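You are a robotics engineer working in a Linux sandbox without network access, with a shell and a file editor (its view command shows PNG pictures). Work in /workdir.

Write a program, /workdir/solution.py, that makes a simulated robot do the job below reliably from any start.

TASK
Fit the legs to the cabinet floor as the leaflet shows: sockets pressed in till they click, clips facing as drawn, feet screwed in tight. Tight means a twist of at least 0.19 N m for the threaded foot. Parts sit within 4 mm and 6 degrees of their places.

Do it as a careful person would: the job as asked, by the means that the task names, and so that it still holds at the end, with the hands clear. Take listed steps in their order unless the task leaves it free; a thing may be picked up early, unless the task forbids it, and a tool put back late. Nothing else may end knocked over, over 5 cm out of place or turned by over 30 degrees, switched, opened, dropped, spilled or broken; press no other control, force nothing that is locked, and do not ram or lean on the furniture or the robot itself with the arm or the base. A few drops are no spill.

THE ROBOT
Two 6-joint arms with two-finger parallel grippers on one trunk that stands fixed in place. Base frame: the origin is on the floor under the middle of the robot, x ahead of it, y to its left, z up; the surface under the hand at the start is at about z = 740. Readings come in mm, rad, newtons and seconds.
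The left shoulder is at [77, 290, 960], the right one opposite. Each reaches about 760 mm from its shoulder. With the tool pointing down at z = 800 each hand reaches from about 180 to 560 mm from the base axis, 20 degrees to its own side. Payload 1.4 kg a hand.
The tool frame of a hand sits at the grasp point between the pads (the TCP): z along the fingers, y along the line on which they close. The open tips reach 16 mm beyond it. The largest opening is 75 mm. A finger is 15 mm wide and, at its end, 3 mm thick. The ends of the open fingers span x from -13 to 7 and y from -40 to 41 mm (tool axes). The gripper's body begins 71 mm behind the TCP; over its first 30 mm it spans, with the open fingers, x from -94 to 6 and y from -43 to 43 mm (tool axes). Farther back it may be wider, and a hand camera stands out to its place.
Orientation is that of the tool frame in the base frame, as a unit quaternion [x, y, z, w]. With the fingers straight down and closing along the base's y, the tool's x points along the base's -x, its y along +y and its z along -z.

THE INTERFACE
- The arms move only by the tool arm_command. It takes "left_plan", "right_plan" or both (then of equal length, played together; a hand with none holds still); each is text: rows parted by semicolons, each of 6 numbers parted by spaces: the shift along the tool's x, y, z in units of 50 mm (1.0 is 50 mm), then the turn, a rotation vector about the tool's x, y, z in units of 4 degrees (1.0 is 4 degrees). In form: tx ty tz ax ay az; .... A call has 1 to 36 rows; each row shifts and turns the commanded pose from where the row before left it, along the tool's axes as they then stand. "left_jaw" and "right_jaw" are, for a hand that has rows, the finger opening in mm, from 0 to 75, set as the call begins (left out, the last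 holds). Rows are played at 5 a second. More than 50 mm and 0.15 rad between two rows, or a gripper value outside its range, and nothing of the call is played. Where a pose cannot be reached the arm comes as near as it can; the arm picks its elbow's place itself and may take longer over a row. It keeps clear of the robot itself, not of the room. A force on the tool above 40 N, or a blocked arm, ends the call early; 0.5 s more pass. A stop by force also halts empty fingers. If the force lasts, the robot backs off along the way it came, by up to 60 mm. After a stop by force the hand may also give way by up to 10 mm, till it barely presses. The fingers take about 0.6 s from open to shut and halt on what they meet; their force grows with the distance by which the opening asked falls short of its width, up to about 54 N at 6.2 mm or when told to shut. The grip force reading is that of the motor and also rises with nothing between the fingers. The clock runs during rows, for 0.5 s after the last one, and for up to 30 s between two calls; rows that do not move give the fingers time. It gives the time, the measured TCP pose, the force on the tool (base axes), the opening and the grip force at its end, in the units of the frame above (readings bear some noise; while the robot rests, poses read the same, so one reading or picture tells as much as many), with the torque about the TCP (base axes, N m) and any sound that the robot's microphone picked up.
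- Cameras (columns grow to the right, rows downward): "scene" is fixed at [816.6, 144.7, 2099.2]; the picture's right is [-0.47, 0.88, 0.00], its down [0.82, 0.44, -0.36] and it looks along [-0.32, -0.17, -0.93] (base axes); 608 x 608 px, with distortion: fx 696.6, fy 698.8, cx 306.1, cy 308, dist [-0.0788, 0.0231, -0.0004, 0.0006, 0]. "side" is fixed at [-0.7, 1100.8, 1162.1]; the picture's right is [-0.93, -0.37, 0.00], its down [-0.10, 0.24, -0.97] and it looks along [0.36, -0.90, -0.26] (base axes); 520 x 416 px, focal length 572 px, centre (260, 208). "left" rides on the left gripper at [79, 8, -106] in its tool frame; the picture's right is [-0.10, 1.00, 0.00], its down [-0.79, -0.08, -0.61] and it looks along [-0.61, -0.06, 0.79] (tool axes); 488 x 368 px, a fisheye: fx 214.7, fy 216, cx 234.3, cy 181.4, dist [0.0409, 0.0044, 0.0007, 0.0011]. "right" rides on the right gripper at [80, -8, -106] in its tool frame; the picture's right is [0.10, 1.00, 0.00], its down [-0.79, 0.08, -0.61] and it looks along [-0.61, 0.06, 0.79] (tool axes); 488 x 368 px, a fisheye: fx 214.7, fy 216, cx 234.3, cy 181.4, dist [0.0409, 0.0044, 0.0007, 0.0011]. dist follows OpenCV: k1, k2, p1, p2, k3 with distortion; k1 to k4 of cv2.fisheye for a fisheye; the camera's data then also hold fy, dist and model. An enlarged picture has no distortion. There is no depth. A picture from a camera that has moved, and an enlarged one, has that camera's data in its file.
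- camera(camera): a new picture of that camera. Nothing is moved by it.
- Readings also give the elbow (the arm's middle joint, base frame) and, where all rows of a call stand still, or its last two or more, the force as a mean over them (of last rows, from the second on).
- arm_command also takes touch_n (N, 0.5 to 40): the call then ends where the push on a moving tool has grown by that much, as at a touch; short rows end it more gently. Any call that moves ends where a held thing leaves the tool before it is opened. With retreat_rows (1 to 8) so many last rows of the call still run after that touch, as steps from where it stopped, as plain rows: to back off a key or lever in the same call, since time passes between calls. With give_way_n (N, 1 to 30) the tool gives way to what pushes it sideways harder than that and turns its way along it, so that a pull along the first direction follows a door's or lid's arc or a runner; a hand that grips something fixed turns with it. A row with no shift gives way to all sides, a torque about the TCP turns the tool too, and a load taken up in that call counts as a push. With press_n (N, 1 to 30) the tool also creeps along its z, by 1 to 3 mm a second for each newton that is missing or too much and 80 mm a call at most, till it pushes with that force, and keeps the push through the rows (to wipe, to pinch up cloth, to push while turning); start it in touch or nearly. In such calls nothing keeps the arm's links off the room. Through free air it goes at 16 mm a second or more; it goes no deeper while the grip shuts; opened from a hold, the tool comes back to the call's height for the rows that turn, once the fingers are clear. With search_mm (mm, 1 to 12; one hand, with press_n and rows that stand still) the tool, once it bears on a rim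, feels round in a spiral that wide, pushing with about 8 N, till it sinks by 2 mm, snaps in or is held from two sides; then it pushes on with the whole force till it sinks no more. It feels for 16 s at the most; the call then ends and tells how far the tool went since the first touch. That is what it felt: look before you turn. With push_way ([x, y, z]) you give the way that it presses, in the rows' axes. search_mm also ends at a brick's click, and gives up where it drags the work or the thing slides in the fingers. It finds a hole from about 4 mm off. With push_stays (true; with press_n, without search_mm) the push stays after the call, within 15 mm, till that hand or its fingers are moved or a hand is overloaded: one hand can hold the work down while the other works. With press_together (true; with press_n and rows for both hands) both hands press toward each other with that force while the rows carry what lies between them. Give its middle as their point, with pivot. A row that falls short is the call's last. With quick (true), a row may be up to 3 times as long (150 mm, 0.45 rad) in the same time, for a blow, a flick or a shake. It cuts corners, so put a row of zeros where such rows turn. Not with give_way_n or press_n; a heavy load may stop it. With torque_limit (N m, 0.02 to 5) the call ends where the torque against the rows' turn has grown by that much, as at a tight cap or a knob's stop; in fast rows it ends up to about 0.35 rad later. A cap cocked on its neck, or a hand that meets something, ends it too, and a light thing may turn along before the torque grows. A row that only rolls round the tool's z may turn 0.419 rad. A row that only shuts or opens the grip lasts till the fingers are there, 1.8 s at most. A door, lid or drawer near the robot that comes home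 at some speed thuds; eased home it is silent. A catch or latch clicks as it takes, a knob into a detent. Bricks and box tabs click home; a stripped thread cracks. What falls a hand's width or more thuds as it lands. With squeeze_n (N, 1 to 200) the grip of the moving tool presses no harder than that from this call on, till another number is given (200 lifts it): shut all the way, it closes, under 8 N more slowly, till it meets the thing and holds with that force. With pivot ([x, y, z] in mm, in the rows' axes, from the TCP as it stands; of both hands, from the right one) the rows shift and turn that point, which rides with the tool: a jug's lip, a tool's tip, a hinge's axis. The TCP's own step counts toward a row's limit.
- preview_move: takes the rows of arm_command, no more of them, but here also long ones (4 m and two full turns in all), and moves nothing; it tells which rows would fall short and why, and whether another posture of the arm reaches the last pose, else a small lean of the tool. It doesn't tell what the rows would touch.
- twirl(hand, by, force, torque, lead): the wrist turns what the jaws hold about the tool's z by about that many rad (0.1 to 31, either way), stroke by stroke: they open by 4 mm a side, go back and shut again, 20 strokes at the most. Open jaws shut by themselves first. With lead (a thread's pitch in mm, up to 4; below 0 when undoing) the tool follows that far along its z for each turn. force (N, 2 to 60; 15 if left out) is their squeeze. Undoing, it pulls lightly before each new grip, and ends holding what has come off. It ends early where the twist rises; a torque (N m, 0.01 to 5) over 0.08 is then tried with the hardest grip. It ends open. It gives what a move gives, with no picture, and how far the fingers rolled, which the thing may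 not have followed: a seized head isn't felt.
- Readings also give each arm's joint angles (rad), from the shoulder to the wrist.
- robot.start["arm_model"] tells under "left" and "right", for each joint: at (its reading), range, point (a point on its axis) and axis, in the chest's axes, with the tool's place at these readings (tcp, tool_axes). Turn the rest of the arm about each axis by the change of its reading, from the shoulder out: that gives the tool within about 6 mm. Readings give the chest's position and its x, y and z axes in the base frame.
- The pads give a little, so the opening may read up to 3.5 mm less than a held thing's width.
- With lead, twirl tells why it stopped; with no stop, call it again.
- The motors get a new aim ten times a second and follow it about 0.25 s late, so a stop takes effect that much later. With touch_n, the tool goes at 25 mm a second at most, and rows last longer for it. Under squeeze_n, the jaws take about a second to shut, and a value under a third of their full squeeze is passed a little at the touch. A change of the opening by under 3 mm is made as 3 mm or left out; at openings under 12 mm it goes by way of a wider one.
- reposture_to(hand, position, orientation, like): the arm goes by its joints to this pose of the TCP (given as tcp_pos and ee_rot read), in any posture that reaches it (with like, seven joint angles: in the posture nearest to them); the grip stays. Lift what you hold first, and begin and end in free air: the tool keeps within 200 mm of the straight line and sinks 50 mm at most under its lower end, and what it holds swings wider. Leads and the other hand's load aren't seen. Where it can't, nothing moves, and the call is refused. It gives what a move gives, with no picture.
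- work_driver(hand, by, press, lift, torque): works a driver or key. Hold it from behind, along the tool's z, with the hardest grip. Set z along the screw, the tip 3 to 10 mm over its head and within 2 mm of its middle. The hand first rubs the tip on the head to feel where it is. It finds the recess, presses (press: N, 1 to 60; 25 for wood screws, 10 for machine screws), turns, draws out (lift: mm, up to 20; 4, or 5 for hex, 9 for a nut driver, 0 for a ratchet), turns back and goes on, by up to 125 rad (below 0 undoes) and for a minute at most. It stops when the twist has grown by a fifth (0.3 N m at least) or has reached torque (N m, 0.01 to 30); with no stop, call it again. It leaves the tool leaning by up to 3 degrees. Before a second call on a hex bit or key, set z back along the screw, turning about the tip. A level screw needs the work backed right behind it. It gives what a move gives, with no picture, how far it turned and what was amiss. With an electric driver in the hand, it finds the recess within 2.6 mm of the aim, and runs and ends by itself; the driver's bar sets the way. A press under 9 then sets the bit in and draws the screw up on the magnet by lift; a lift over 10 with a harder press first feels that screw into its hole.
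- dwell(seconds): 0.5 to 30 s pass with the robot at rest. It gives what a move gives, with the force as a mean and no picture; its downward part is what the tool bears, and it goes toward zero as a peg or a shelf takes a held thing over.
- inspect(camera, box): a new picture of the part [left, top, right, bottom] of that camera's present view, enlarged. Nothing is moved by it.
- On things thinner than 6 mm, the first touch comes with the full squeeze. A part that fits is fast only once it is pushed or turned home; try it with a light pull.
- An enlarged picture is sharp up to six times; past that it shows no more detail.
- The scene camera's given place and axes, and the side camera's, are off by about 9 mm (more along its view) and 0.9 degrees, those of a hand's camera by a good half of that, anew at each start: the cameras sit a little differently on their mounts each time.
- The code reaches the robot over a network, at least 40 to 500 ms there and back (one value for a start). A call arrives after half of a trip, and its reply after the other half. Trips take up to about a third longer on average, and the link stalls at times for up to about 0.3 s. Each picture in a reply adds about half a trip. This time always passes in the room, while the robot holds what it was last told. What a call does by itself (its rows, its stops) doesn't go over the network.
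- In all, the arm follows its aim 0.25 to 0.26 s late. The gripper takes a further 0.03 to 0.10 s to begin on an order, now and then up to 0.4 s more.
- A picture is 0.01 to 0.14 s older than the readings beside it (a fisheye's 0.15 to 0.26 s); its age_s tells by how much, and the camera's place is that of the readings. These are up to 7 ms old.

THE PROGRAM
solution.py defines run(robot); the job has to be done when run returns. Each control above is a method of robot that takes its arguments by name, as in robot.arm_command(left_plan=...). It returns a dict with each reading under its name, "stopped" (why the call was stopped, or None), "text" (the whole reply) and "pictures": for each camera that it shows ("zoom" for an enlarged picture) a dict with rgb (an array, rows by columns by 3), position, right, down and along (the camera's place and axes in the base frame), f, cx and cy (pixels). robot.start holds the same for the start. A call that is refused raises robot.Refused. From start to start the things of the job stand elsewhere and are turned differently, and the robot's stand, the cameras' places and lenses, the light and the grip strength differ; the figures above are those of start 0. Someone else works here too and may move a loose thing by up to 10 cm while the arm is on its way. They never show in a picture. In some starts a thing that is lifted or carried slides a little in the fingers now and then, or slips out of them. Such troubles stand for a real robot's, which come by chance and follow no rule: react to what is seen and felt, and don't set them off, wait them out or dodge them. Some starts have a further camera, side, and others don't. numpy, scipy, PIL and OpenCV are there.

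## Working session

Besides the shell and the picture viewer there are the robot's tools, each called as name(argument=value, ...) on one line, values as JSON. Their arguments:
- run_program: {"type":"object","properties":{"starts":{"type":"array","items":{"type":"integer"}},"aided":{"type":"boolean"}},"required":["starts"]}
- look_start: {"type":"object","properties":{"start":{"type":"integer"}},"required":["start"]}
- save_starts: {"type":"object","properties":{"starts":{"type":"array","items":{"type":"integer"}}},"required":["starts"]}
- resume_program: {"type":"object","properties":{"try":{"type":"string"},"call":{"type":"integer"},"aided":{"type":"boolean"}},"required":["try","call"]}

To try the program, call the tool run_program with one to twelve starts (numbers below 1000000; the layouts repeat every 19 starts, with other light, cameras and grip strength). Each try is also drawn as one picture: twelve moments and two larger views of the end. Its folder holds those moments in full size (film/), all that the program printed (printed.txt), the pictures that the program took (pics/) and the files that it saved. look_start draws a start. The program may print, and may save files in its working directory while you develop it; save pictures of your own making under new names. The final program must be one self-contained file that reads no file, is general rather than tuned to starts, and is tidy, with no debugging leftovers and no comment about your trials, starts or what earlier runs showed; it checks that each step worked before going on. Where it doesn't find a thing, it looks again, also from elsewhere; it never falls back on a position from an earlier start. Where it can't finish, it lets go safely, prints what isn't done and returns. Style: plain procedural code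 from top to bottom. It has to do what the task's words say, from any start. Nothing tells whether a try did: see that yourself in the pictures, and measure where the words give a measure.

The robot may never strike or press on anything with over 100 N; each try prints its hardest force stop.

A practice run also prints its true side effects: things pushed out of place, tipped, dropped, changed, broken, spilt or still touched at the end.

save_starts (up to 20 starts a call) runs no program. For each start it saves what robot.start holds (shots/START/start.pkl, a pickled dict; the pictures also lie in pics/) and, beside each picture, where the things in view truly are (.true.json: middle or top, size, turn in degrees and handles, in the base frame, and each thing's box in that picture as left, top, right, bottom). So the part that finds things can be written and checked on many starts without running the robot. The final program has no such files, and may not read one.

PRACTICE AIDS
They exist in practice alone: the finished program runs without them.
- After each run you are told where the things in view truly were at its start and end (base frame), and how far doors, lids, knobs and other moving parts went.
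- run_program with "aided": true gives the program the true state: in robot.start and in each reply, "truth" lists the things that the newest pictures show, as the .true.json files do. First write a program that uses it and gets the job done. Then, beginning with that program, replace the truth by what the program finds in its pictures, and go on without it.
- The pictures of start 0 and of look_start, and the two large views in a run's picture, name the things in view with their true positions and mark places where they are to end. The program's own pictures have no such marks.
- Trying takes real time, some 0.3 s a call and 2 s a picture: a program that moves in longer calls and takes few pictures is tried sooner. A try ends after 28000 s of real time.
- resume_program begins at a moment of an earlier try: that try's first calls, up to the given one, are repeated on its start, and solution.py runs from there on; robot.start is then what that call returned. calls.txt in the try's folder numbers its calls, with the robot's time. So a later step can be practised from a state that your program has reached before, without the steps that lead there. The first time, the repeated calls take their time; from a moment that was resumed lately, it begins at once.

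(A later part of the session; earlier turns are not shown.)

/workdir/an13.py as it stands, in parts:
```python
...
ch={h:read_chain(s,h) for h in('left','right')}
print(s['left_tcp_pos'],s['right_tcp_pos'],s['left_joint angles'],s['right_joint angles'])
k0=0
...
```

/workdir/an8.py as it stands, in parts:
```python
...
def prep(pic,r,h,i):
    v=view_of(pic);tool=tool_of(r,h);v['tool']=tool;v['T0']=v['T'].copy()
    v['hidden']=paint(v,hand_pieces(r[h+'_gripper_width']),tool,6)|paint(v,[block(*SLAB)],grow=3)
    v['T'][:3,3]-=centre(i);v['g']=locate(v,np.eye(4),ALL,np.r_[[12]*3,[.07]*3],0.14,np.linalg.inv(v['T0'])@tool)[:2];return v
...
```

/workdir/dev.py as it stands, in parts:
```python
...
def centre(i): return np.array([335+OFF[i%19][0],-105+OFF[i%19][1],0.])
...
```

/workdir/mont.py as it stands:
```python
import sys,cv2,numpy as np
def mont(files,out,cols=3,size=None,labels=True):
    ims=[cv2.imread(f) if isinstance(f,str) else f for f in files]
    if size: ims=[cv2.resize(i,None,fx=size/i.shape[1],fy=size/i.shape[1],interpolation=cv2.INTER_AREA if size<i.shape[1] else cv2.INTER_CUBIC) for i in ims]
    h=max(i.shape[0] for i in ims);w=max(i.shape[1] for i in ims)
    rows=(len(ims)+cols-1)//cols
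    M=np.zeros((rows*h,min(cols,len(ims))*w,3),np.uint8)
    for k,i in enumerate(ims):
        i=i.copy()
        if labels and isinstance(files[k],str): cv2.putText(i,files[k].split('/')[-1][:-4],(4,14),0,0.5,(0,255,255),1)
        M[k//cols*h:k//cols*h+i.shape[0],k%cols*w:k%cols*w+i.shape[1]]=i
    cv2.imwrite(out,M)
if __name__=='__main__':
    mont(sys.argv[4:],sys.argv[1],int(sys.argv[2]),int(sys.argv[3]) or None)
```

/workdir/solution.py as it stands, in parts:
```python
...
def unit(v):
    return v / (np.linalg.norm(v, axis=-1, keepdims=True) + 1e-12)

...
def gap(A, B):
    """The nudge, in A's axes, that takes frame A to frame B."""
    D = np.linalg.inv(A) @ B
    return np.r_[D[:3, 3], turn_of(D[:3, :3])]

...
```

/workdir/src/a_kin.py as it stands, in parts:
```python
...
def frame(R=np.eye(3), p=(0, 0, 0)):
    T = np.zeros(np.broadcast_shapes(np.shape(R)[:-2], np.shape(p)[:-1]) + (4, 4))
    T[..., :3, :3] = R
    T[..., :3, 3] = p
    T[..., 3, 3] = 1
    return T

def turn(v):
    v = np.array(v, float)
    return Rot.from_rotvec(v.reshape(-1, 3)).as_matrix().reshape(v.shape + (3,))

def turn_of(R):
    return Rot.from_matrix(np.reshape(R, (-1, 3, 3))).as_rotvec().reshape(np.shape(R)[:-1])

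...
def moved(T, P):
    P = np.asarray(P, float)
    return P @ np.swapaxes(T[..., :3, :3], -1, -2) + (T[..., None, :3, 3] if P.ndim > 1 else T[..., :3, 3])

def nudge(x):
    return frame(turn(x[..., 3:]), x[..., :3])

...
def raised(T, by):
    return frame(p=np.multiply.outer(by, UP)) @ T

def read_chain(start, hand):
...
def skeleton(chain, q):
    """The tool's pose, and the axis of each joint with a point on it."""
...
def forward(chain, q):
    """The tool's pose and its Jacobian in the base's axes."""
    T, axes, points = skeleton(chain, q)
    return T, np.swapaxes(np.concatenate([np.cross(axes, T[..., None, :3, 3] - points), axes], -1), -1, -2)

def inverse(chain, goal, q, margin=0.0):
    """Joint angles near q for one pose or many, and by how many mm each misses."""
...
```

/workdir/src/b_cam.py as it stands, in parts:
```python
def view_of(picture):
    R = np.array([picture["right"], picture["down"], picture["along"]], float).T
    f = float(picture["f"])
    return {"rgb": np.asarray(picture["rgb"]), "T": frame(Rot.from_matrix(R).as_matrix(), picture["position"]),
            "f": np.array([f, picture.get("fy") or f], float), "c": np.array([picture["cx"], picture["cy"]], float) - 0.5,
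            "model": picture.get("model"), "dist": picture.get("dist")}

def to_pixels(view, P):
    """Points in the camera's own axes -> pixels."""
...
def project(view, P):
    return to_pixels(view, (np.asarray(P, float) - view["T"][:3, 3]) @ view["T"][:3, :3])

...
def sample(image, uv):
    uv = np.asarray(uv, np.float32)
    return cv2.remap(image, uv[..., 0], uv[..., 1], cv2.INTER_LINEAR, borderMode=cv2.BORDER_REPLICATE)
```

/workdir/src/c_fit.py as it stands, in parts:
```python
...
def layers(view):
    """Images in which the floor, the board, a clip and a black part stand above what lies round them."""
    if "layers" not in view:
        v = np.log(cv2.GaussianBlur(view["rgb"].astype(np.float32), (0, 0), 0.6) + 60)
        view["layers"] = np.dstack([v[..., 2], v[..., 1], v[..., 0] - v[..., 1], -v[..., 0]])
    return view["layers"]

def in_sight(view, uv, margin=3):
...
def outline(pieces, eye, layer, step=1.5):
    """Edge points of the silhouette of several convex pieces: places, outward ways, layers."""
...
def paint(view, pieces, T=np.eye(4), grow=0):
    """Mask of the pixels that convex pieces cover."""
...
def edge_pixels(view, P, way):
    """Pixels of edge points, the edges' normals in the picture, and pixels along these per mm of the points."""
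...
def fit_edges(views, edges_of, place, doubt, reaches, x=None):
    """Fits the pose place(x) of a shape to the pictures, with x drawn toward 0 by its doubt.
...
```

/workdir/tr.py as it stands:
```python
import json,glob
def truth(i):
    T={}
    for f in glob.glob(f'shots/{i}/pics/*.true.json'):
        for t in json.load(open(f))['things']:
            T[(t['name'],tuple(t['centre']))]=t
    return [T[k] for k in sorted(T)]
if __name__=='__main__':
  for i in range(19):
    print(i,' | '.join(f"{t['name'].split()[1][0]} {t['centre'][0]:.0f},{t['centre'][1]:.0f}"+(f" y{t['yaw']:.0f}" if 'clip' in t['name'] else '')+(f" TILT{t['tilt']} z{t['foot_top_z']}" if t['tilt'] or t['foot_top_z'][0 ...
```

```bash
cd /workdir && cat > src/d_shapes.py <<'E'

TABLE_Z, BOARD_Z, FLOOR_Z = 740.0, 752.0, 770.0
FLOOR_X, FLOOR_Y, GREEN = 132.0, 210.0, 18.0
BOARD = (-175.0, 144.5, -440.0, 440.0)
HOLE_X, HOLE_Y, HOLE_R = 85.0, 160.0, 17.5
HOLES = [(HOLE_X, HOLE_Y), (HOLE_X, -HOLE_Y), (-HOLE_X, HOLE_Y), (-HOLE_X, -HOLE_Y)]

def drum(r, z0, z1, n=32, top=None):
    t = np.arange(n) * 2 * np.pi / n
    return np.array([(s * np.cos(a), s * np.sin(a), z) for z, s in ((z0, r), (z1, top or r)) for a in t])

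def block(x0, x1, y0, y1, z0, z1):
    return np.array([(x, y, z) for x in (x0, x1) for y in (y0, y1) for z in (z0, z1)], float)

def ring_piece(a0, a1):
    return np.array([(r * np.cos(a), r * np.sin(a), z) for a in np.radians([a0, a1]) for r in (16.6, 20.2) for z in (0, 14)])

# A part's frame lies at the middle of its underside, with z along its axis; a clip's plate faces its x.
SHAPES = {"socket": [drum(17, 0, 11), drum(28, 11, 14.5), drum(21.2, 14.5, 41, top=20.3)],
          "tube": [drum(16, 0, 105)],
          "foot": [drum(11, 0, 31), drum(27.7, 31, 44)],
          "clip": [ring_piece(a, a + 18.1) for a in np.arange(14) * 18.1 - 126.7]
                  + [block(18, 30, -6.5, 6.5, 0, 14), block(29.5, 34, -22, 22, 0, 14)]}
FINGER = [(14, -5.7, 6.5, 2.4), (-16, -29, 10, 5.5), (-54, -50, 12, 25)]
SHELF = (-80.0, 160.0, -430.0, 430.0, 800.0, 850.0)

def finger_pieces(opening):
    """Both fingers in the tool frame, from sections of (z, back x, front x, thickness)."""
    rings = [[(x, opening / 2 + y, z) for x in (back, front) for y in (0, thick)] for z, back, front, thick in FINGER]
    return [np.array(a + b) * [1, side, 1] for side in (-1, 1) for a, b in zip(rings, rings[1:])]

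def hand_pieces(opening):
    wide = opening / 2 + 26
    return finger_pieces(opening) + [block(-70, 12, side * opening / 2, side * wide, -68, -54) for side in (-1, 1)] + [
        block(-70, 11, -wide, wide, -68, -58), block(-94, 6, -43, 43, -101, -68), drum(30, -200, -90, 12) - [44, 0, 0]]

def bench_edges(eye, open_holes):
    """Edges of the floor and its board that eye can see, in the floor's frame: places, outward ways, layers."""
    parts = []
    def line(a, b, z, way, layer, step):
        n = int(np.hypot(b[0] - a[0], b[1] - a[1]) / step)
        P = np.linspace([*a, z], [*b, z], n + 2)[1:-1]
        parts.append(np.column_stack([P, np.tile([*way, 0, layer], (n, 1))]))
    white = FLOOR_Y - GREEN
    for s in (-1, 1):
        line((s * FLOOR_X, -FLOOR_Y), (s * FLOOR_X, white), FLOOR_Z, (s, 0), BLUE, 5)
    line((-FLOOR_X, -FLOOR_Y), (FLOOR_X, -FLOOR_Y), FLOOR_Z, (0, -1), BLUE, 4)
    line((-FLOOR_X, white), (FLOOR_X, white), FLOOR_Z, (0, 1), BLUE, 4)
    x0, x1, y0, y1 = BOARD
    for a, b, way in (((x0, y0), (x0, y1), (-1, 0)), ((x1, y0), (x1, y1), (1, 0)),
                      ((x0, y0), (x1, y0), (0, -1)), ((x0, y1), (x1, y1), (0, 1))):
        line(a, b, BOARD_Z, way, GREY, 6)
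    for x, y in open_holes:
        way = drum(1, 0, 0, 24)[:24]
        parts.append(np.column_stack([HOLE_R * way + [x, y, FLOOR_Z], -way, np.full(24, BLUE)]))
    E = np.vstack(parts)
    through = E[:, :2] + (eye[:2] - E[:, :2]) * (FLOOR_Z + 2 - BOARD_Z) / (eye[2] - BOARD_Z)
    E = E[(E[:, 2] > BOARD_Z) | np.any(np.abs(through) > [FLOOR_X + 2, FLOOR_Y + 2], 1)]
    return E[:, :3], E[:, 3:6], E[:, 6].astype(int)
E
cat > src/e_locate.py <<'E'

def find_floor(view):
    """The frame that takes the base's coordinates to the floor's, roughly, from the white panel and its green edge."""
    step = 4.0
    x, y = np.meshgrid(np.arange(0, 900, step), np.arange(-650, 650, step), indexing="ij")
    rgb = np.log(sample(view["rgb"], project(view, np.dstack([x, y, np.full(x.shape, FLOOR_Z)]))).astype(np.float32) + 40)
    white, green = rgb[..., 2], np.clip(rgb[..., 1] - rgb[..., 0], -0.1, 0.3)
    u, v = np.meshgrid(*[step * np.arange(-70, 71)] * 2, indexing="ij")
    best = (-np.inf,)
    for yaw in np.radians(np.arange(-30, 31, 1.5)):
        a, b = np.abs(u * np.cos(yaw) + v * np.sin(yaw)), v * np.cos(yaw) - u * np.sin(yaw)
        out = np.maximum(a - FLOOR_X, np.maximum(b - FLOOR_Y + GREEN, -b - FLOOR_Y))
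        inside, outside = (out < 0) & (out > -16), (out > 0) & (out < 16)
        stripe = (a < FLOOR_X) & (b > FLOOR_Y - GREEN) & (b < FLOOR_Y)
        merit = (cv2.filter2D(white, -1, inside / inside.sum() - outside / outside.sum())
                 + cv2.filter2D(green, -1, stripe / stripe.sum() - inside / inside.sum()))
        i = merit.argmax()
        best = max(best, (merit.flat[i], yaw, x.flat[i], y.flat[i]))
    return np.linalg.inv(frame(turn(best[1] * UP), [best[2], best[3], 0]))

def locate(view, open_holes, doubt, sweep=0.0, about=np.eye(4)):
    """Corrects a camera's pose by the floor's and the board's edges in its picture.

    The doubt is that of a nudge of the frame `about` that rides with the camera; sweep is a turn to search over.
    Gives the edge points matched, those in sight and the nudge's information matrix.
    """
    pivot = view["T"] @ about
    edges = bench_edges(view["T"][:3, 3], open_holes)
    place = lambda x: pivot @ np.linalg.inv(pivot @ nudge(x))
    starts = [np.zeros(6)]
    if sweep:
        P, way, layer = (e[::2] for e in edges)
        uv, n, _ = edge_pixels(view, P, way)
        step = 4 / view["f"][0]
        across = np.arange(-sweep, sweep + 1e-6, step)
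        turns = np.array([(a, b, c) for a in across for b in across for c in np.linspace(-0.6, 0.6, 5) * sweep])
        uv = to_pixels(view, moved(np.linalg.inv(view["T"]), P) @ turn(turns))
        drop = (sample(layers(view), uv - 4 * n) - sample(layers(view), uv + 4 * n))[:, np.arange(len(P)), layer]
        merit = np.sum(np.clip(drop, -0.3, 0.3) * in_sight(view, uv), 1)
        for _ in range(5):
            best = turns[merit.argmax()]
            starts.append(gap(pivot, view["T"] @ frame(turn(best)) @ about))
            merit[np.linalg.norm(turns - best, axis=1) < 2.5 * step] = -1e9
    ways = [(14, 10, 8, 6, 4, 3, 2, 2)] if sweep else [(9, 6, 4, 3, 2, 2), (4, 3, 2, 2)]
    x, matched, seen, H = max((fit_edges([view], lambda eye: edges, place, doubt, reaches, x) for x in starts for reaches in ways),
                              key=lambda fit: fit[1])
    fit_edges([view], lambda eye: edges, place, doubt, (2,), x)  #DEV
    view["T"] = pivot @ nudge(x) @ np.linalg.inv(about)
    return matched, seen, H - np.diag(1 / np.asarray(doubt) ** 2)
E
cat > t2.py <<'E'
from dev import *
for i in range(0,38):
    s=pickle.load(open(f'shots/{i}/start.pkl','rb'))
    v=view_of(s['pictures']['scene']);t=time.time()
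    S=find_floor(v);B=np.linalg.inv(S)
    v['T']=S@v['T']
    g,m,H=locate(v,HOLES,np.r_[[12]*3,[.03]*3],0.02)
    print(i,(B[:3,3]-centre(i))[:2].round(),np.degrees(turn_of(B[:3,:3])[2]).round(1),g,m,'%.1f'%(time.time()-t),end=' | ' if i%2==0 else '\n')
E
python3 t2.py
```

```text
0 [-3. 23.] 0.0 753 786 0.8 | 1 [-23.   3.] 0.0 601 786 0.7
2 [ -5. -11.] 0.0 662 786 0.7 | 3 [-19.  -1.] 0.0 464 786 0.7
4 [ -9. -11.] 0.0 732 786 0.7 | 5 [15. 13.] 0.0 727 786 0.7
6 [ 5. 11.] 0.0 767 786 0.7 | 7 [11.  5.] 0.0 726 786 0.7
8 [-19.  -1.] 0.0 694 786 0.7 | 9 [-19.  -3.] 0.0 743 786 0.7
10 [-25.  15.] 0.0 648 786 0.7 | 11 [ 17. -11.] 0.0 696 786 0.7
12 [  3. -11.] 0.0 771 786 0.7 | 13 [11. -5.] 0.0 666 786 0.7
14 [ 1. -9.] 0.0 470 786 0.7 | 15 [ 5. 21.] 0.0 651 786 0.7
16 [3. 5.] 0.0 680 786 0.8 | 17 [  7. -19.] 0.0 691 786 0.7
18 [-15.   3.] 0.0 493 786 0.7 | 19 [17. -1.] 0.0 715 786 0.7
20 [ 1. -5.] 0.0 734 786 0.8 | 21 [7. 5.] 0.0 589 786 0.8
22 [-3. 23.] 0.0 605 786 0.8 | 23 [ -41. -219.] 0.0 307 786 0.7
24 [-5.  1.] 0.0 668 786 0.7 | 25 [-11.   3.] 0.0 730 786 0.7
26 [-21.  13.] 0.0 592 786 0.7 | 27 [  9. -13.] 0.0 719 786 0.7
28 [  1. -15.] 0.0 707 786 0.7 | 29 [-25. -13.] 0.0 728 786 0.7
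30 [-11.  13.] 0.0 656 786 0.7 | 31 [23. -3.] 0.0 746 786 0.7
32 [-17.  -9.] 0.0 661 786 0.7 | 33 [ 5. 11.] 0.0 614 786 0.7
34 [-7.  9.] 0.0 681 786 0.7 | 35 [-21.   9.] 0.0 686 786 0.7
36 [-1.  5.] 0.0 678 786 0.7 | 37 [-11.  -9.] 0.0 679 786 0.5
```

```bash
cd /workdir && python3 - <<'E'
from dev import *
for i in range(0,38,2):
    s=pickle.load(open(f'shots/{i}/start.pkl','rb'))
    p=s['pictures']
    print(i,np.round(p['scene']['position']),round(p['scene']['f']),np.round(p['side']['position']),np.round(s['left_tcp_pos']),np.round(s['right_tcp_pos']),s['chest position'],round(p['left']['f']))
E
```

```text
0 [ 817.  145. 2099.] 697 [  -1. 1101. 1162.] [305. 129. 971.] [ 261. -466. 1022.] [0.0, -0.1, 960.0] 215
2 [ 395.  248. 2161.] 718 [  32.  754. 1092.] [ 258.   91. 1012.] [ 251. -477.  969.] [0.1, -0.0, 960.1] 215
4 [ 160.   -6. 1842.] 477 [-744. 1207. 1580.] [192. 526. 970.] [ 305. -381.  969.] [-0.1, 0.1, 959.9] 215
6 [ 734.  -14. 1774.] 472 [  63.  748. 1145.] [296. 154. 971.] [ 266. -458.  998.] [-0.0, 0.0, 959.9] 215
8 [ 625.  268. 2109.] 725 [-112. 1050. 1305.] [308. 128. 971.] [ 256. -467.  994.] [0.1, 0.0, 960.0] 215
10 [ 767.   50. 2139.] 654 [ -52. -863. 1149.] [313. 109. 971.] [ 305. -137.  971.] [0.0, -0.1, 960.0] 215
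12 [ 631.  122. 1822.] 437 [  17.  800. 1105.] [ 274.  191. 1023.] [ 280. -437.  968.] [-0.0, -0.1, 960.0] 215
14 [  14.  -57. 1800.] 573 [ 832.  974. 1362.] [339. 205. 971.] [ 272. -447.  970.] [0.0, 0.0, 959.9] 215
16 [ 198.  230. 1835.] 525 [ 884.  830. 1268.] [214. 514. 969.] [ 296. -401.  968.] [-0.1, -0.0, 960.0] 215
18 [  63.  -37. 1814.] 470 [ 742.  712. 1279.] [331. 290. 971.] [ 300. -394.  969.] [0.1, -0.1, 960.1] 215
20 [ 583. -260. 1777.] 535 [ -67. -825. 1284.] [342. 201. 971.] [ 271. -453. 1022.] [-0.0, 0.1, 959.9] 215
22 [ 737.  222. 2094.] 716 [ 152.  779. 1210.] [314. 109. 972.] [ 302. -142.  970.] [0.0, 0.1, 960.0] 215
24 [ 473.  100. 1822.] 516 [-158. 1047. 1187.] [264.  70. 972.] [ 245. -482.  965.] [-0.0, -0.1, 959.9] 215
26 [ 119.  344. 2143.] 649 [ 293.  912. 1094.] [ 285.  177. 1003.] [ 287. -430.  996.] [0.1, -0.0, 960.0] 215
28 [  66.  -43. 1825.] 448 [  592. -1211.  1345.] [ 242.  478. 1014.] [ 274. -441.  966.] [-0.1, -0.0, 959.8] 215
30 [  45.  -47. 2165.] 660 [ 937. -638. 1232.] [198. 523. 967.] [ 304. -385.  969.] [-0.1, -0.1, 959.9] 215
32 [ 193. -129. 1859.] 439 [ 437. -944. 1250.] [ 260.  463. 1014.] [ 262. -458.  969.] [-0.1, 0.0, 960.0] 215
34 [ 627.  326. 2092.] 719 [ 215.  841. 1172.] [ 290.  166. 1013.] [ 276. -442.  969.] [-0.0, 0.1, 960.0] 215
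36 [ 470.  216. 2178.] 663 [-199.  598. 1277.] [305. 140. 972.] [ 277. -439.  969.] [0.1, -0.1, 960.0] 215
```

```bash
cd /workdir && cat > src/f_arm.py <<'E'

ROW = np.r_[[50.0] * 3, [np.radians(4)] * 3]
# What may part the true hand from its readings: the stand's place, each joint's zero, sag and play, the camera's seat.
DOUBTS = np.r_[25, 25, 4, 0.002, 0.002, 0.015, [0.04] * 6, 0, 0.002, 0.002, 0.006, 0.006, 0, [0.003] * 6, 1, 1, 1.5, [0.007] * 3]

def make_arm(robot, hand, stand):
    chain = read_chain(robot.start, hand)
    mount = np.linalg.inv(chain["tool"]) @ view_of(robot.start["pictures"][hand])["T"]
    lag = np.array([0.005, 0.023, 0.017, 0.013, 0.010, 0.011])
    return {"robot": robot, "hand": hand, "side": 1 if hand == "left" else -1, "chain": chain, "stand": stand,
            "given mount": mount, "mount": mount, "errors": np.zeros(len(DOUBTS)), "sights": [], "rest": np.eye(4),
            "q": chain["at"].copy(), "aim": None, "way": np.zeros(6), "lag": np.array([lag, lag]),
            "jaw": 75.0, "width": 75.0, "held": None, "grip": np.eye(4)}

def order(arm, control, **settings):
    """Calls one of the robot's controls and keeps this arm's readings."""
    reply = getattr(arm["robot"], control)(**settings)
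    hand, chain = arm["hand"], arm["chain"]
    q = np.array(reply[hand + "_joint angles"])[chain["used"]]
    T, J = forward(chain, q)
    miss = np.r_[reply[hand + "_tcp_pos"] - T[:3, 3], turn_of(Rot.from_quat(reply[hand + "_ee_rot"]).as_matrix() @ T[:3, :3].T)]
    weight = np.r_[[20.0] * 3, [1500.0] * 3]
    arm["q"] = q + np.linalg.lstsq(np.vstack([J * weight[:, None], 2000 * np.eye(6)]), np.r_[miss * weight, np.zeros(6)], rcond=None)[0]
    arm["width"] = reply[hand + "_gripper_width"]
    arm["reply"] = reply  #DEV
    return reply

def weight_torques(chain, q):
    """About each joint, the torque of the arm's own weight, roughly, in N m."""
    T, axes, points = skeleton(chain, q)
    lumps = np.concatenate([points[..., 2:, :], moved(T, [[-35, 0, -90]])], -2)
    borne = np.array([1.2, 0.7, 0.3, 0.3, 0.7]) * (np.arange(2, 7) > np.arange(6)[:, None])
    lever = borne @ lumps - borne.sum(1)[:, None] * points
    return 9.8e-3 * np.sum(np.cross(UP, lever) * axes, -1)

def bend(arm, q, way):
    e = arm["errors"]
    return e[6:12] + e[12:18] * weight_torques(arm["chain"], q) + e[18:24] * way

def true_pose(arm, q=None, way=None):
    """Where the tool truly is in the floor's frame, by default at the last readings."""
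    q, way = (arm["q"], arm["way"]) if q is None else (q, 0 if way is None else way)
    e = arm["errors"]
    T = skeleton(arm["chain"], q + bend(arm, q, way))[0]
    return arm["stand"] @ nudge(e[:6]) @ T @ nudge(e[24:]) @ arm["rest"]

def joints_for(arm, T, seed=None, way=0, margin=0.03):
    """The joint readings at which the tool truly has the pose T, and by how many mm they miss it."""
    e, chain = arm["errors"], arm["chain"]
    goal = np.linalg.inv(arm["stand"] @ nudge(e[:6])) @ T @ np.linalg.inv(nudge(e[24:]) @ arm["rest"])
    q = arm["q"] if seed is None else seed
    free = dict(chain, range=chain["range"] + e[6:12, None])
    bent, miss = inverse(free, goal, q + e[6:12], margin)
    return bent - bend(arm, bent - e[6:12], way), miss

def learn_errors(arm):
    """Fits the arm's errors to all the poses that its camera has given."""
    q, way, seen, weight = (np.array(v) for v in zip(*arm["sights"]))
    torques = weight_torques(arm["chain"], q)
    arm["rest"] = np.eye(4)
    for _ in range(3):
        e = arm["errors"]
        T, J = forward(arm["chain"], q + bend(arm, q, way))
        shifts = np.broadcast_to(np.eye(3), (len(q), 3, 3))
        stand = np.block([[shifts, np.cross(T[:, None, :3, 3], shifts)], [0 * shifts, shifts]])
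        stand[:, :3, 3:] = np.swapaxes(np.cross(shifts, T[:, None, :3, 3]), 1, 2)
        A = np.concatenate([stand, J, J * torques[:, None], J * way[:, None]], 2)
        back = np.swapaxes(T[:, :3, :3], 1, 2)
        A = np.concatenate([np.concatenate([back @ A[:, :3], back @ A[:, 3:]], 1), np.broadcast_to(np.eye(6), J.shape)], 2)
        A = weight @ A * DOUBTS
        miss = (weight @ gap(true_pose(arm, q, way), seen)[..., None])[..., 0]
        z = e / np.maximum(DOUBTS, 1e-9)
        d = np.zeros(len(z))
        trust = np.ones(len(q))
        for _ in range(3):
            W = A * trust[:, None, None]
            d = np.linalg.solve(np.einsum("nij,nik->jk", W, A) + np.eye(len(z)), np.einsum("nij,ni->j", W, miss) - z)
            trust = 1 / (1 + np.sum((miss - A @ d) ** 2, 1) / 12)
        arm["errors"] = e + d * DOUBTS
    miss = gap(true_pose(arm, q[-1], way[-1]), seen[-1])
    W = weight[-1].T @ weight[-1] * trust[-1] ** 0.5
    arm["rest"] = nudge(np.linalg.solve(W + np.diag(1 / np.r_[[0.9] * 3, [0.003] * 3] ** 2), W @ miss))
E
cat > src/g_move.py <<'E'

def as_plan(rows):
    return "; ".join(" ".join("%.6f" % v for v in row / ROW) for row in rows)

def anchor(arm):
    """Makes the commanded pose known again after a call that has left it somewhere else."""
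    if arm["aim"] is None:
        chain = arm["chain"]
        q = np.clip(arm["q"], chain["range"][:, 0] + 0.01, chain["range"][:, 1] - 0.01)
        T = skeleton(chain, q)[0]
        like = np.zeros(7)
        like[chain["used"]] = q
        order(arm, "reposture_to", hand=arm["hand"], position=T[:3, 3].tolist(),
              orientation=Rot.from_matrix(T[:3, :3]).as_quat().tolist(), like=like.tolist())
        arm["aim"] = q

def spaced(arm, Q, step):
    """Joint angles on straight ways through Q, with the tool going about `step` mm at most between two."""
    out = []
    for a, b in zip(Q, Q[1:]):
        T = skeleton(arm["chain"], np.linspace(a, b, 9))[0]
        d = gap(T[:-1], T[1:])
        length = 8 * max(np.linalg.norm(d[:, :3], axis=1).max(), 310 * np.linalg.norm(d[:, 3:], axis=1).max())
        out.extend(np.linspace(a, b, int(length / step) + 2)[1:])
    return np.array(out)

def play(arm, Q, step=36, wait=0, jaw=None, **settings):
    """Moves through the joint angles Q, leading each joint by its friction. Gives the last reply."""
    anchor(arm)
    chain, hand = arm["chain"], arm["hand"]
    path = spaced(arm, [arm["q"], *Q], step)
    aims, way = [], arm["way"]
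    for a, b in zip([arm["q"], *path], path):
        way = np.where(np.abs(b - a) > 0.0008, np.sign(b - a), way)
        aims.append(b + way * np.where(way > 0, *arm["lag"]))
    aims = np.clip(aims, chain["range"][:, 0] + 0.004, chain["range"][:, 1] - 0.004)
    aims = np.vstack([arm["aim"], spaced(arm, [arm["aim"], *aims], 44), np.repeat(aims[-1:], wait, 0)])
    poses = skeleton(chain, aims)[0]
    rows = gap(poses[:-1], poses[1:])
    if jaw is not None:
        arm["jaw"] = settings[hand + "_jaw"] = float(jaw)
    for first in range(0, len(rows), 36):
        reply = order(arm, "arm_command", **{hand + "_plan": as_plan(rows[first:first + 36])}, **settings)
        if reply["stopped"] or "out of reach" in reply["text"]:
            arm["aim"] = None
            print("STOP", reply["stopped"], notes(reply))  #DEV
            return reply
    lag = aims[-1] - arm["q"]
    arm["aim"], arm["way"] = (aims[-1] if np.abs(lag).max() < 0.07 else None), np.tanh(lag / 0.004)
    arm["way"] = way
    return reply

def stay(arm, rows=1, jaw=None, **settings):
    """Holds the commanded pose, while the fingers or a push do their work."""
    if jaw is not None:
        arm["jaw"] = settings[arm["hand"] + "_jaw"] = float(jaw)
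    return order(arm, "arm_command", **{arm["hand"] + "_plan": as_plan(np.zeros((rows, 6)))}, **settings)

def line(arm, A, B, seed=None, way=0):
    """Joint angles that take the tool straight from pose A to pose B."""
    d = gap(A, B)
    t = np.linspace(0, 1, int(max(np.linalg.norm(d[:3]) / 15, np.linalg.norm(d[3:]) / 0.08)) + 2)[1:, None]
    return joints_for(arm, A @ nudge(t * d), seed, way)[0]

def settle(arm, T, then=-UP, point=(0, 0, 0), within=1.0, tries=4):
    """Brings the tool to T with every joint coming the way that it goes on in; gives how far `point` is off sideways."""
    q = joints_for(arm, T)[0]
    onward = joints_for(arm, frame(p=10 * then) @ T, q)[0] - q
    way = np.where(np.abs(onward) > 0.001, np.sign(onward), np.where(q < arm["q"], -1, 1))
    q = joints_for(arm, T, q, way)[0]
    back = q - way * np.maximum(np.abs(onward), 0.012)
    for _ in range(tries):
        play(arm, [back, back, *np.linspace(back, q, 4)[1:]], wait=4)
        side = (way < 0).astype(int)
        lag = arm["lag"][side, np.arange(6)] + 0.6 * np.clip((q - arm["q"]) * way, -0.008, 0.008)
        arm["lag"][side, np.arange(6)] = np.clip(lag, 0, 0.045)
        off = moved(true_pose(arm), point) - moved(T, point)
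        off = np.linalg.norm(off - then * (off @ then))
        print("  settle %.1f" % off, ((q - arm["q"]) * way * 1e3).round())  #DEV
        if off < within:
            break
    return off
E
cat > src/h_look.py <<'E'

def take(arm, box=None):
    """A picture of the hand's camera, or an enlarged part of it, placed in the floor's frame by the arm's errors."""
    robot, hand = arm["robot"], arm["hand"]
    if box is None:
        view = view_of(robot.camera(camera=hand)["pictures"][hand])
    else:
        view = view_of(robot.inspect(camera=hand, box=[int(v) for v in box])["pictures"]["zoom"])
    arm["q"] = inverse(arm["chain"], view["T"] @ np.linalg.inv(arm["given mount"]), arm["q"])[0]
    view["T"] = true_pose(arm) @ arm["mount"]
    keep(view)  #DEV
    return view

def hand_mask(arm, view, grow):
    tool = view["T"] @ np.linalg.inv(arm["mount"])
    mask = paint(view, hand_pieces(arm["width"]), tool, grow)
    return mask | paint(view, SHAPES[arm["held"]["kind"]], tool @ arm["grip"], 2 * grow) if arm["held"] else mask

def look(arm, parts):
    """Takes a picture, finds the hand's true pose from it and learns the arm's errors. Gives the picture."""
    view = take(arm)
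    hand = hand_mask(arm, view, 4)
    first = len(arm["sights"]) < 1
    things = [moved(p["T"], np.vstack(SHAPES[p["kind"]])) for p in parts if not p.get("held")]
    view["hidden"] = hand | paint(view, things, grow=3) | paint(view, [block(*SHELF)], arm["stand"] @ nudge(arm["errors"][:6]), 8)
    holes = [h for h in HOLES if not any(p.get("hole") == h for p in parts)]
    about = np.linalg.inv(arm["mount"])
    if len(arm["sights"]) < 3:
        matched, seen, H = locate(view, holes, np.r_[[25 if first else 10] * 3, [0.07] * 3], 0.2 if first else 0.08, about)
    else:
        matched, seen, H = locate(view, holes, np.r_[[4] * 3, [0.015] * 3], 0, about)
    before = true_pose(arm)  #DEV
    if matched > max(40, 0.45 * seen):
        spread = np.linalg.inv(H + np.diag(np.r_[[1e-4] * 3, [10] * 3])) + np.diag(np.r_[[0.6] * 3, [0.002] * 3] ** 2)
        arm["sights"].append((arm["q"], arm["way"], view["T"] @ about, np.linalg.cholesky(np.linalg.inv(spread)).T))
        learn_errors(arm)
    print("  look %d/%d" % (matched, seen), show(gap(before, view["T"] @ about)), show(gap(before, true_pose(arm))))  #DEV
    view["T"], view["hidden"] = true_pose(arm) @ arm["mount"], hand
    return view

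def seat_camera(arm):
    """Finds where the camera truly sits on the hand, from the fingertips against the white floor."""
    view = take(arm, (154, 101, 314, 261))
    view["T"] = arm["given mount"]
    def tips(eye):
        P, way, layer = outline(finger_pieces(arm["width"]), eye, DARK, 0.4)
        return P[P[:, 2] > -8], way[P[:, 2] > -8], layer[P[:, 2] > -8]
    fits = [fit_edges([view], tips, nudge, np.r_[5, 5, 5, [0.002] * 3], (25, 16, 10, 6, 3, 2), [x, y, 0, 0, 0, 0])
            for x in (-5, 0, 5) for y in (-5, 0, 5)]
    x, matched, seen, _ = max(fits, key=lambda fit: fit[1])
    print("  seat", show(x), matched, seen)  #DEV
    if matched < 0.6 * seen or not seen:
        return False
    mount = np.linalg.inv(nudge(x)) @ arm["given mount"]
    arm["sights"] = [(q, way, T @ arm["mount"] @ np.linalg.inv(mount), weight) for q, way, T, weight in arm["sights"]]
    arm["mount"] = mount
    if arm["sights"]:
        learn_errors(arm)
    return True
E
cat > src/b_dev.py <<'E'
import pickle, time  #DEV
np.set_printoptions(suppress=True, precision=2, linewidth=200)  #DEV
KEPT = []  #DEV
def keep(view): KEPT.append(view)  #DEV
def show(x): return "(%.1f %.1f %.1f | %.1f %.1f %.1f)" % (*x[:3], *np.degrees(x[3:]))  #DEV
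def notes(r): return [l for l in r["text"].split("\n") if not l.startswith(("left_", "right_", "clock", "chest")) and "joints allow" not in l]  #DEV
E
cat > t3.py <<'E'
from dev import *
import types
s,L=pickle.load(open('runs/010_start13/log.pkl','rb'))
rb=types.SimpleNamespace(start=s)
for h in('right','left'):
    arm=make_arm(rb,h,frame(p=-centre(13)+[15,-10,0]))
    n_=0
    for i,(n,k,r) in enumerate(L):
        if 'command' in r and h+'_plan' in k:
            rb.x=lambda:r;order(arm,'x');arm['way']=np.sign(inverse(arm['chain'],r['command'],arm['q'])[0]-arm['q'])*(h=='right')
        if n=='camera' and k['camera']==h:
            rb.camera=lambda **k:r;t=time.time();look(arm,[]);n_+=1
            if n_>13:break
        if n=='inspect' and k['camera']==h:
            rb.inspect=lambda **k:r;seat_camera(arm)
    print(time.time()-t,arm['errors'][:3],arm['errors'][3:24]*1e3,show(arm['errors'][24:]))
E
python3 t3.py
```

```text
  look 360/421 (12.3 12.1 -1.5 | -1.3 4.7 -2.5) (12.4 12.1 -1.5 | -1.3 4.7 -2.5)
  seat (-1.0 0.0 1.5 | -0.2 0.0 0.2) 231 265
  look 285/289 (2.2 -2.1 0.3 | 0.2 0.0 0.2) (2.1 -2.1 0.3 | 0.2 0.1 0.2)
  look 415/457 (3.8 1.7 -1.4 | -0.0 0.1 -0.5) (3.6 1.6 -1.1 | -0.0 0.2 -0.5)
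  look 357/369 (-0.3 -1.5 0.1 | 0.1 0.4 0.2) (-0.1 -1.5 0.1 | 0.1 0.3 0.2)
  look 280/292 (-1.1 1.0 0.7 | -0.0 0.1 0.1) (-0.8 0.9 0.6 | -0.0 0.1 0.1)
  look 208/208 (-0.9 0.2 -0.7 | 0.1 -0.1 -0.3) (-0.6 0.1 -0.5 | 0.1 -0.1 -0.2)
  look 286/293 (-0.7 -0.9 -0.2 | -0.3 -0.1 0.0) (-0.6 -0.6 -0.2 | -0.2 -0.1 0.0)
  look 393/470 (2.4 -0.2 0.5 | 0.2 -0.1 0.1) (2.0 -0.3 0.6 | 0.2 0.0 0.1)
  look 244/257 (-0.7 0.3 -0.4 | -0.2 0.1 -0.2) (-0.6 0.4 -0.3 | -0.2 0.0 -0.1)
  look 264/291 (0.3 -0.7 -0.6 | 0.1 0.2 0.0) (0.4 -0.6 -0.4 | 0.1 0.1 0.0)
  look 161/186 (0.5 -1.6 1.2 | -0.2 -0.1 0.1) (0.2 -0.7 0.7 | -0.0 -0.1 0.1)
  look 314/377 (0.5 2.7 1.7 | 0.1 -0.1 -0.2) (0.3 1.7 1.5 | -0.0 0.0 -0.1)
  look 273/346 (0.8 0.3 -0.9 | -0.0 -0.1 -0.1) (0.4 0.0 -0.8 | -0.0 -0.0 -0.1)
  look 359/382 (0.2 0.1 -0.3 | 0.1 0.0 0.1) (0.1 -0.1 -0.2 | 0.0 0.0 0.1)
0.04735755920410156 [ 9.78  9.51 -3.31] [ -1.89  -1.52   0.53  -5.21 -19.35  18.67  70.97 -15.49 -44.36   0.     1.23   1.42   7.79  -0.65   0.    -1.36  -2.41  -0.37  -0.04  -2.14  -1.55] (0.1 0.8 -0.3 | 0.2 0.1 -0.2)
  look 348/411 (21.9 15.4 -4.0 | -0.5 2.9 -3.3) (22.0 15.4 -4.0 | -0.5 2.8 -3.3)
  seat (-4.5 0.1 5.3 | 0.0 0.1 0.0) 246 265
  look 478/533 (-2.9 -2.1 0.8 | 0.7 0.1 0.1) (-2.9 -2.0 0.8 | 0.7 0.1 0.1)
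  look 422/481 (-0.7 0.6 -0.4 | -0.1 0.0 0.1) (-0.6 0.6 -0.4 | -0.1 0.0 0.1)
  look 454/500 (-0.0 0.1 0.1 | -0.0 -0.1 -0.2) (-0.0 0.1 0.1 | 0.0 -0.1 -0.2)
  look 405/482 (1.1 0.8 0.9 | 0.0 -0.1 0.1) (0.9 0.6 0.6 | 0.0 -0.0 0.1)
  look 437/476 (-0.6 -1.7 -0.2 | -0.2 0.1 0.2) (-0.6 -1.3 -0.4 | -0.1 0.1 0.1)
  look 369/397 (1.7 -1.2 -1.2 | 0.2 0.1 0.3) (1.4 -0.7 -0.9 | 0.1 0.0 0.1)
  look 214/233 (-0.3 3.2 -0.4 | -0.2 -0.3 -0.5) (-0.6 2.2 -0.0 | -0.2 -0.1 -0.4)
  look 351/422 (0.8 -2.5 -1.0 | 0.3 -0.1 0.5) (0.4 -2.0 -0.5 | 0.2 0.0 0.4)
  look 403/489 (0.0 1.7 1.8 | -0.1 -0.1 -0.1) (-0.2 1.4 1.4 | -0.1 -0.1 -0.2)
  look 321/335 (-0.8 -0.4 0.3 | -0.1 0.1 -0.0) (-0.6 -0.3 -0.1 | -0.0 0.1 -0.0)
  look 483/549 (0.4 -1.2 -1.1 | 0.3 -0.2 0.2) (0.3 -0.8 -0.9 | 0.2 -0.1 0.1)
  look 436/512 (-0.4 0.4 0.8 | -0.2 0.3 -0.1) (-0.3 0.5 0.7 | -0.2 0.3 -0.1)
  look 314/342 (-1.3 0.8 -0.9 | 0.1 0.0 -0.2) (-0.7 0.6 -0.6 | 0.0 -0.1 -0.1)
0.04471611976623535 [ 0.25 15.03 -1.05] [  2.43  -2.84   0.38  -0.62 -23.39  28.63  23.48 -16.3   49.86   0.     1.14   1.08   2.46   1.02   0.     0.     0.     0.     0.     0.     0.  ] (-0.8 0.7 0.3 | 0.2 0.1 -0.2)
```

```bash
cd /workdir && cat > build.py <<'E'
import sys,glob
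# build.py exp.py  -> dev solution with experiment ; build.py -> dev solution ; build.py final -> stripped
arg=sys.argv[1] if len(sys.argv)>1 else ''
fs=sorted(glob.glob('/workdir/src/[a-w]_*.py'))+([arg] if arg.endswith('.py') else sorted(glob.glob('/workdir/src/[x-z]_*.py')))
if arg.endswith('.py'): fs.insert(-1,'/workdir/xcommon.py')
s=''.join(open(f).read() for f in fs if not(arg=='final' and '_dev' in f))
if arg=='final': s=''.join(l for l in s.splitlines(True) if '#DEV' not in l)
compile(s,'solution.py','exec')
open('/workdir/solution.py','w').write(s);print(len(s.splitlines()),'lines')
E
cat > xcommon.py <<'E'

import os
OFF={0:(100,0),1:(0,0),2:(50,-50),3:(0,0),4:(50,150),5:(50,-50),6:(100,0),7:(150,50),8:(0,0),9:(100,50),10:(50,0),11:(100,150),12:(150,50),13:(150,0),14:(0,0),15:(0,50),16:(150,150),17:(50,50),18:(0,100)}
def centre(i): return np.array([335+OFF[i%19][0],-105+OFF[i%19][1],0.])
def dn(p,yaw=0,pitch=0): return frame(turn([0,0,np.radians(yaw)])@np.diag([-1.,1,-1])@turn([0,-np.radians(pitch),0]),p)
class Spy:
    def __init__(s,r): s.r=r;s.start=r.start;s.n=0;s.truth=r.start.get('truth');s.Refused=r.Refused
    def __getattr__(s,k):
        def f(**a):
            s.n+=1;o=getattr(s.r,k)(**a)
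            if o.get('truth'): s.truth=o['truth']
            return o
        return f
def near(rb,c,kind,p,fresh=True):
    if fresh: rb.camera(camera='scene')
    ts=[t for t in rb.truth if kind in t['name']]
    t=min(ts,key=lambda t:np.linalg.norm(np.array(t['centre'])-c-p))
    return np.array(t['centre'])-c,t['tilt'],t['yaw'],t['foot_top_z']
def go(arm,T,**k):
    q,e=joints_for(arm,T)
    assert e<1,('reach',e,T[:3,3])
    return play(arm,[q],**k)
def straight(arm,T,**k): return play(arm,line(arm,true_pose(arm),T),**k)
def rep(arm,tag=''):
    r=arm['reply'];h=arm['hand'];T=true_pose(arm)
    print(tag,'#%d t%.1f'%(arm['robot'].n,r['clock']),T[:3,3].round(1),'F',r.get(h+'_mean force',r[h+'_wrist_force']),'Q',r[h+'_torque'],'w',r[h+'_gripper_width'],'g',r[h+'_grip_force'],r['stopped'],notes(r))
def save(name,arms,**more):
    pickle.dump(({h:{k:v for k,v in a.items() if k not in('robot','reply')} for h,a in arms.items()},more),open(name+'.pkl','wb'))
def load(path,rb):
    arms,more=pickle.load(open(path,'rb'))
    for a in arms.values(): a['robot']=rb
    return arms,more
def dump():
    pickle.dump([{k:v for k,v in w.items() if k not in('layers',)} for w in KEPT],open('kept.pkl','wb'))
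def begin(rb,hands=('left','right')):
    arms={h:make_arm(rb,h,np.eye(4)) for h in('left','right')}
    for a in arms.values(): go(a,dn([170,a['side']*520,980],50*a['side']),jaw=75)
    S=find_floor(view_of(rb.camera(camera='scene')['pictures']['scene']))
    for h,a in arms.items():
        a['stand']=S
        if h not in hands: continue
        s=a['side']
        go(a,dn([-90,s*130,930],-s*20,20),wait=2);look(a,[])
        go(a,dn([-90,s*100,850],-s*20,5),wait=3);look(a,[]);seat_camera(a)
        go(a,dn([-40,s*160,930],s*30,15),wait=2);look(a,[])
        go(a,dn([-40,s*220,930],-s*50,15),wait=2);look(a,[])
        if h=='left' and len(hands)>1: go(a,S@dn([170,520,980],50))
    return arms
def way_for(arm,d):
    T=true_pose(arm);q=joints_for(arm,T)[0];q2=joints_for(arm,frame(p=5*np.array(d,float))@T,q)[0]
    return unit(gap(skeleton(arm['chain'],q)[0],skeleton(arm['chain'],q2)[0])[:3]).tolist()
E
cat > x1.py <<'E'
def run(robot):
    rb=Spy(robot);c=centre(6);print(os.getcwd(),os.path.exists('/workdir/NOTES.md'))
    arms=begin(rb,('right',));a=arms['right']
    try:
      for src,hole,pitch,mode in(((-120,-272),(-85,-160),0,'press'),((-35,-272),(85,-160),15,'search')):
        p=near(rb,c,'socket',[*src,772])[0];print('socket',p)
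        G=dn([p[0],p[1],752+32.5],0,pitch)
        go(a,raised(G,110));go(a,raised(G,40),wait=3);look(a,[]);take(a,(134,81,334,281))
        settle(a,raised(G,28),within=2)
        straight(a,G,step=8,wait=3);rep(a,'down')
        stay(a,1,jaw=0);stay(a,2);rep(a,'shut');T0=true_pose(a)
        print('truth',near(rb,c,'socket',p))
        straight(a,raised(G,70),step=20);rep(a,'up')
        H=dn([*hole,759+32.5],0,pitch)
        go(a,raised(H,70));go(a,raised(H,30),wait=3)
        a['held']={'kind':'socket'};a['grip']=np.linalg.inv(T0)@frame(p=[p[0],p[1],752])
        look(a,[]);take(a,(134,101,334,301))
        est=lambda:moved(true_pose(a)@a['grip'],[0,0,20.5])
        print('est',est(),'truth',near(rb,c,'socket',est()))
        H=frame(p=[*hole,759])@np.linalg.inv(a['grip'])
        settle(a,raised(H,17),point=a['grip'][:3,3]);look(a,[]);take(a,(134,101,334,301))
        print('est',est(),'truth',near(rb,c,'socket',est()));rep(a,'hover');save('hover%d'%hole[0],arms)
        w=way_for(a,-UP);print(w)
        if mode=='press':
            for F in(5,10,15,20,25,30):
                stay(a,6,press_n=F,push_way=w);rep(a,'press %d'%F);print('   est',est(),'truth',near(rb,c,'socket',est()))
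        else:
            stay(a,6,press_n=30,push_way=w,search_mm=5);rep(a,'search');print('   est',est(),'truth',near(rb,c,'socket',est()))
        take(a,(134,101,334,301))
        stay(a,3,jaw=65);rep(a,'open');a['held']=None
        T=true_pose(a);d=np.array(way_for(a,UP))
        order(a,'arm_command',right_plan=as_plan([np.r_[d*20,0,0,0]]*4));a['aim']=None;rep(a,'away')
        print('truth',near(rb,c,'socket',[*hole,780]))
        play(a,[a['q']],jaw=75,wait=3);look(a,[]);take(a,(134,101,334,301));save('done%d'%hole[0],arms)
    finally: dump()
E
python3 build.py x1.py
```

```text
687 lines
```

run_program(starts=[6], aided=true)

```text
start 6: the program ran to its end; ended at 118 s after 87 calls; force stops 1, the hardest at 40 N; side effects: none; picture: runs/011_start6/film.png
truly, at the start (base frame, mm): leg tube middle [517.0, 329.0, 804.0], turned -80.0 degrees; leg tube middle [478.0, -367.0, 804.0], turned -90.0 degrees; leg tube middle [463.0, 300.0, 804.0], turned -9.0 degrees; leg tube middle [544.0, -367.0, 804.0], turned -90.0 degrees; kickboard clip middle [302.0, 256.0, 759.0], turned -96.0 degrees; kickboard clip middle [302.0, -465.0, 759.0], turned -92.0 degrees; kickboard clip middle [399.0, 262.0, 759.0], turned -13.0 degrees; kickboard clip middle [385.0, -466.0, 759.0], turned -84.0 degrees; leg socket middle [315.0, 167.0, 772.0], turned -90.0 degrees; threaded foot middle [472.0, 240.0, 774.0], turned -90.0 degrees; leg socket middle [315.0, -377.0, 772.0], turned -90.0 degrees; threaded foot middle [472.0, -450.0, 774.0], turned -90.0 degrees; leg socket middle [400.0, 167.0, 772.0], turned -90.0 degrees; threaded foot middle [555.0, 240.0, 774.0], turned -90.0 degrees; leg socket middle [400.0, -377.0, 772.0], turned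 -90.0 degrees; threaded foot middle [555.0, -450.0, 774.0], turned -90.0 degrees
truly, at the end (base frame, mm): leg tube middle [517.0, 329.0, 804.0], turned -80.0 degrees; leg tube middle [478.0, -367.0, 804.0], turned -88.0 degrees; leg tube middle [463.0, 300.0, 804.0], turned -9.0 degrees; leg tube middle [544.0, -367.0, 804.0], turned -90.0 degrees; kickboard clip middle [302.0, 256.0, 759.0], turned -96.0 degrees; kickboard clip middle [302.0, -465.0, 759.0], turned -92.0 degrees; kickboard clip middle [399.0, 262.0, 759.0], turned -13.0 degrees; kickboard clip middle [385.0, -466.0, 759.0], turned -84.0 degrees; leg socket middle [315.0, 167.0, 772.0], turned -90.0 degrees; threaded foot middle [472.0, 240.0, 774.0], turned -90.0 degrees; leg socket middle [350.0, -265.0, 780.0], turned -89.0 degrees; threaded foot middle [472.0, -450.0, 774.0], turned -90.0 degrees; leg socket middle [400.0, 167.0, 772.0], turned -90.0 degrees; threaded foot middle [555.0, 240.0, 774.0], turned -90.0 degrees; leg socket middle [520.0, -265.0, 780.0], turned -89.0 degrees; threaded foot middle [555.0, -450.0, 774.0], turned -90.0 degrees
ured one']
away #52 t75.4 [ -83.1 -159.4  858. ] F [0.0, -0.3, -3.0] Q [0.0, -0.05, 0.01] w 44.6 g 0.0 None ['stops so far: 1, the hardest at 40 N']
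truth (array([ -85., -160.,  780.]), 0, -89.0, [759.0, 800.0])
  look 418/497 (-0.1 0.1 0.8 | 0.0 -0.2 -0.1) (-0.2 0.2 0.6 | 0.0 -0.1 -0.1)
socket [ -35. -272.  772.]
  look 194/278 (0.3 -0.4 0.2 | -0.3 -0.3 -0.2) (0.1 -0.2 0.0 | -0.2 -0.1 -0.1)
  settle 1.0 [ 2.  3. -2.  1. -1.  0.]
down #64 t89.8 [ -35.5 -272.5  784. ] F [0.21, 0.31, 2.33] Q [-0.05, 0.05, 0.03] w 74.6 g 0.1 None ['stops so far: 1, the hardest at 40 N']
shut #66 t92.9 [ -35.4 -272.1  783.9] F [1.29, -0.28, 3.98] Q [-0.04, 0.06, 0.06] w 40.9 g 54.0 None ['stops so far: 1, the hardest at 40 N']
truth (array([ -35., -273.,  773.]), 0, -90.0, [752.0, 793.0])
up #68 t95.2 [ -31.4 -273.4  855.1] F [-0.2, -1.0, -2.6] Q [0.05, -0.07, -0.03] w 40.9 g 54.1 None ['stops so far: 1, the hardest at 40 N']
  look 136/173 (1.2 -0.5 1.4 | 0.2 0.2 -0.0) (1.0 -0.4 1.2 | 0.2 0.3 0.0)
est [  82.25 -159.25  806.96] truth (array([  82., -160.,  807.]), 0, -90.0, [787.0, 828.0])
  settle 0.7 [-2. -0.  4.  7.  4. -0.]
  look 123/157 (-0.3 -0.1 0.1 | 0.0 -0.0 -0.0) (-0.3 -0.0 -0.0 | 0.0 0.0 -0.0)
est [  84.46 -159.68  797.28] truth (array([  84., -160.,  798.]), 0, -90.0, [777.0, 819.0])
hover #77 t102.9 [  84.1 -159.7  808.7] F [0.02, -0.22, 2.09] Q [-0.03, 0.07, -0.08] w 40.9 g 54.7 None ['stops so far: 1, the hardest at 40 N']
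[0.27076584374663626, -0.011455399023798035, 0.9625770783126819]
search #78 t109.8 [  84.9 -160.4  790.1] F [-1.71, -1.09, 9.35] Q [-0.15, 0.02, 0.04] w 40.9 g 54.0 stopped in row 6 (right hand): it sank and bears again, or is held from two sides; the commanded pose is now the measured one ['the right tool went since the first touch: [0.2, -0.1, -7.6]', 'heard: snap', 'stops so far: 1, the hardest at 40 N', 'stopped in row 6 (right hand): it sank and bears again, or is held from two sides; the commanded pose is now the measured one']
   est [  85.39 -160.36  778.71] truth (array([  85., -160.,  779.]), 0, -89.0, [759.0, 800.0])
open #81 t112.4 [  84.9 -160.4  790.4] F [0.19, 0.14, 0.87] Q [-0.02, 0.07, 0.04] w 65.0 g 0.0 None ['stops so far: 1, the hardest at 40 N']
away #82 t114.0 [  86.6 -160.2  852.7] F [0.4, -0.3, -1.2] Q [-0.02, -0.08, 0.01] w 65.0 g 0.0 None ['stops so far: 1, the hardest at 40 N']
truth (array([  85., -160.,  780.]), 0, -89.0, [759.0, 800.0])
  look 181/237 (0.2 0.1 0.2 | -0.1 -0.2 -0.1) (0.0 0.2 0.1 | -0.1 -0.0 -0.0)
```

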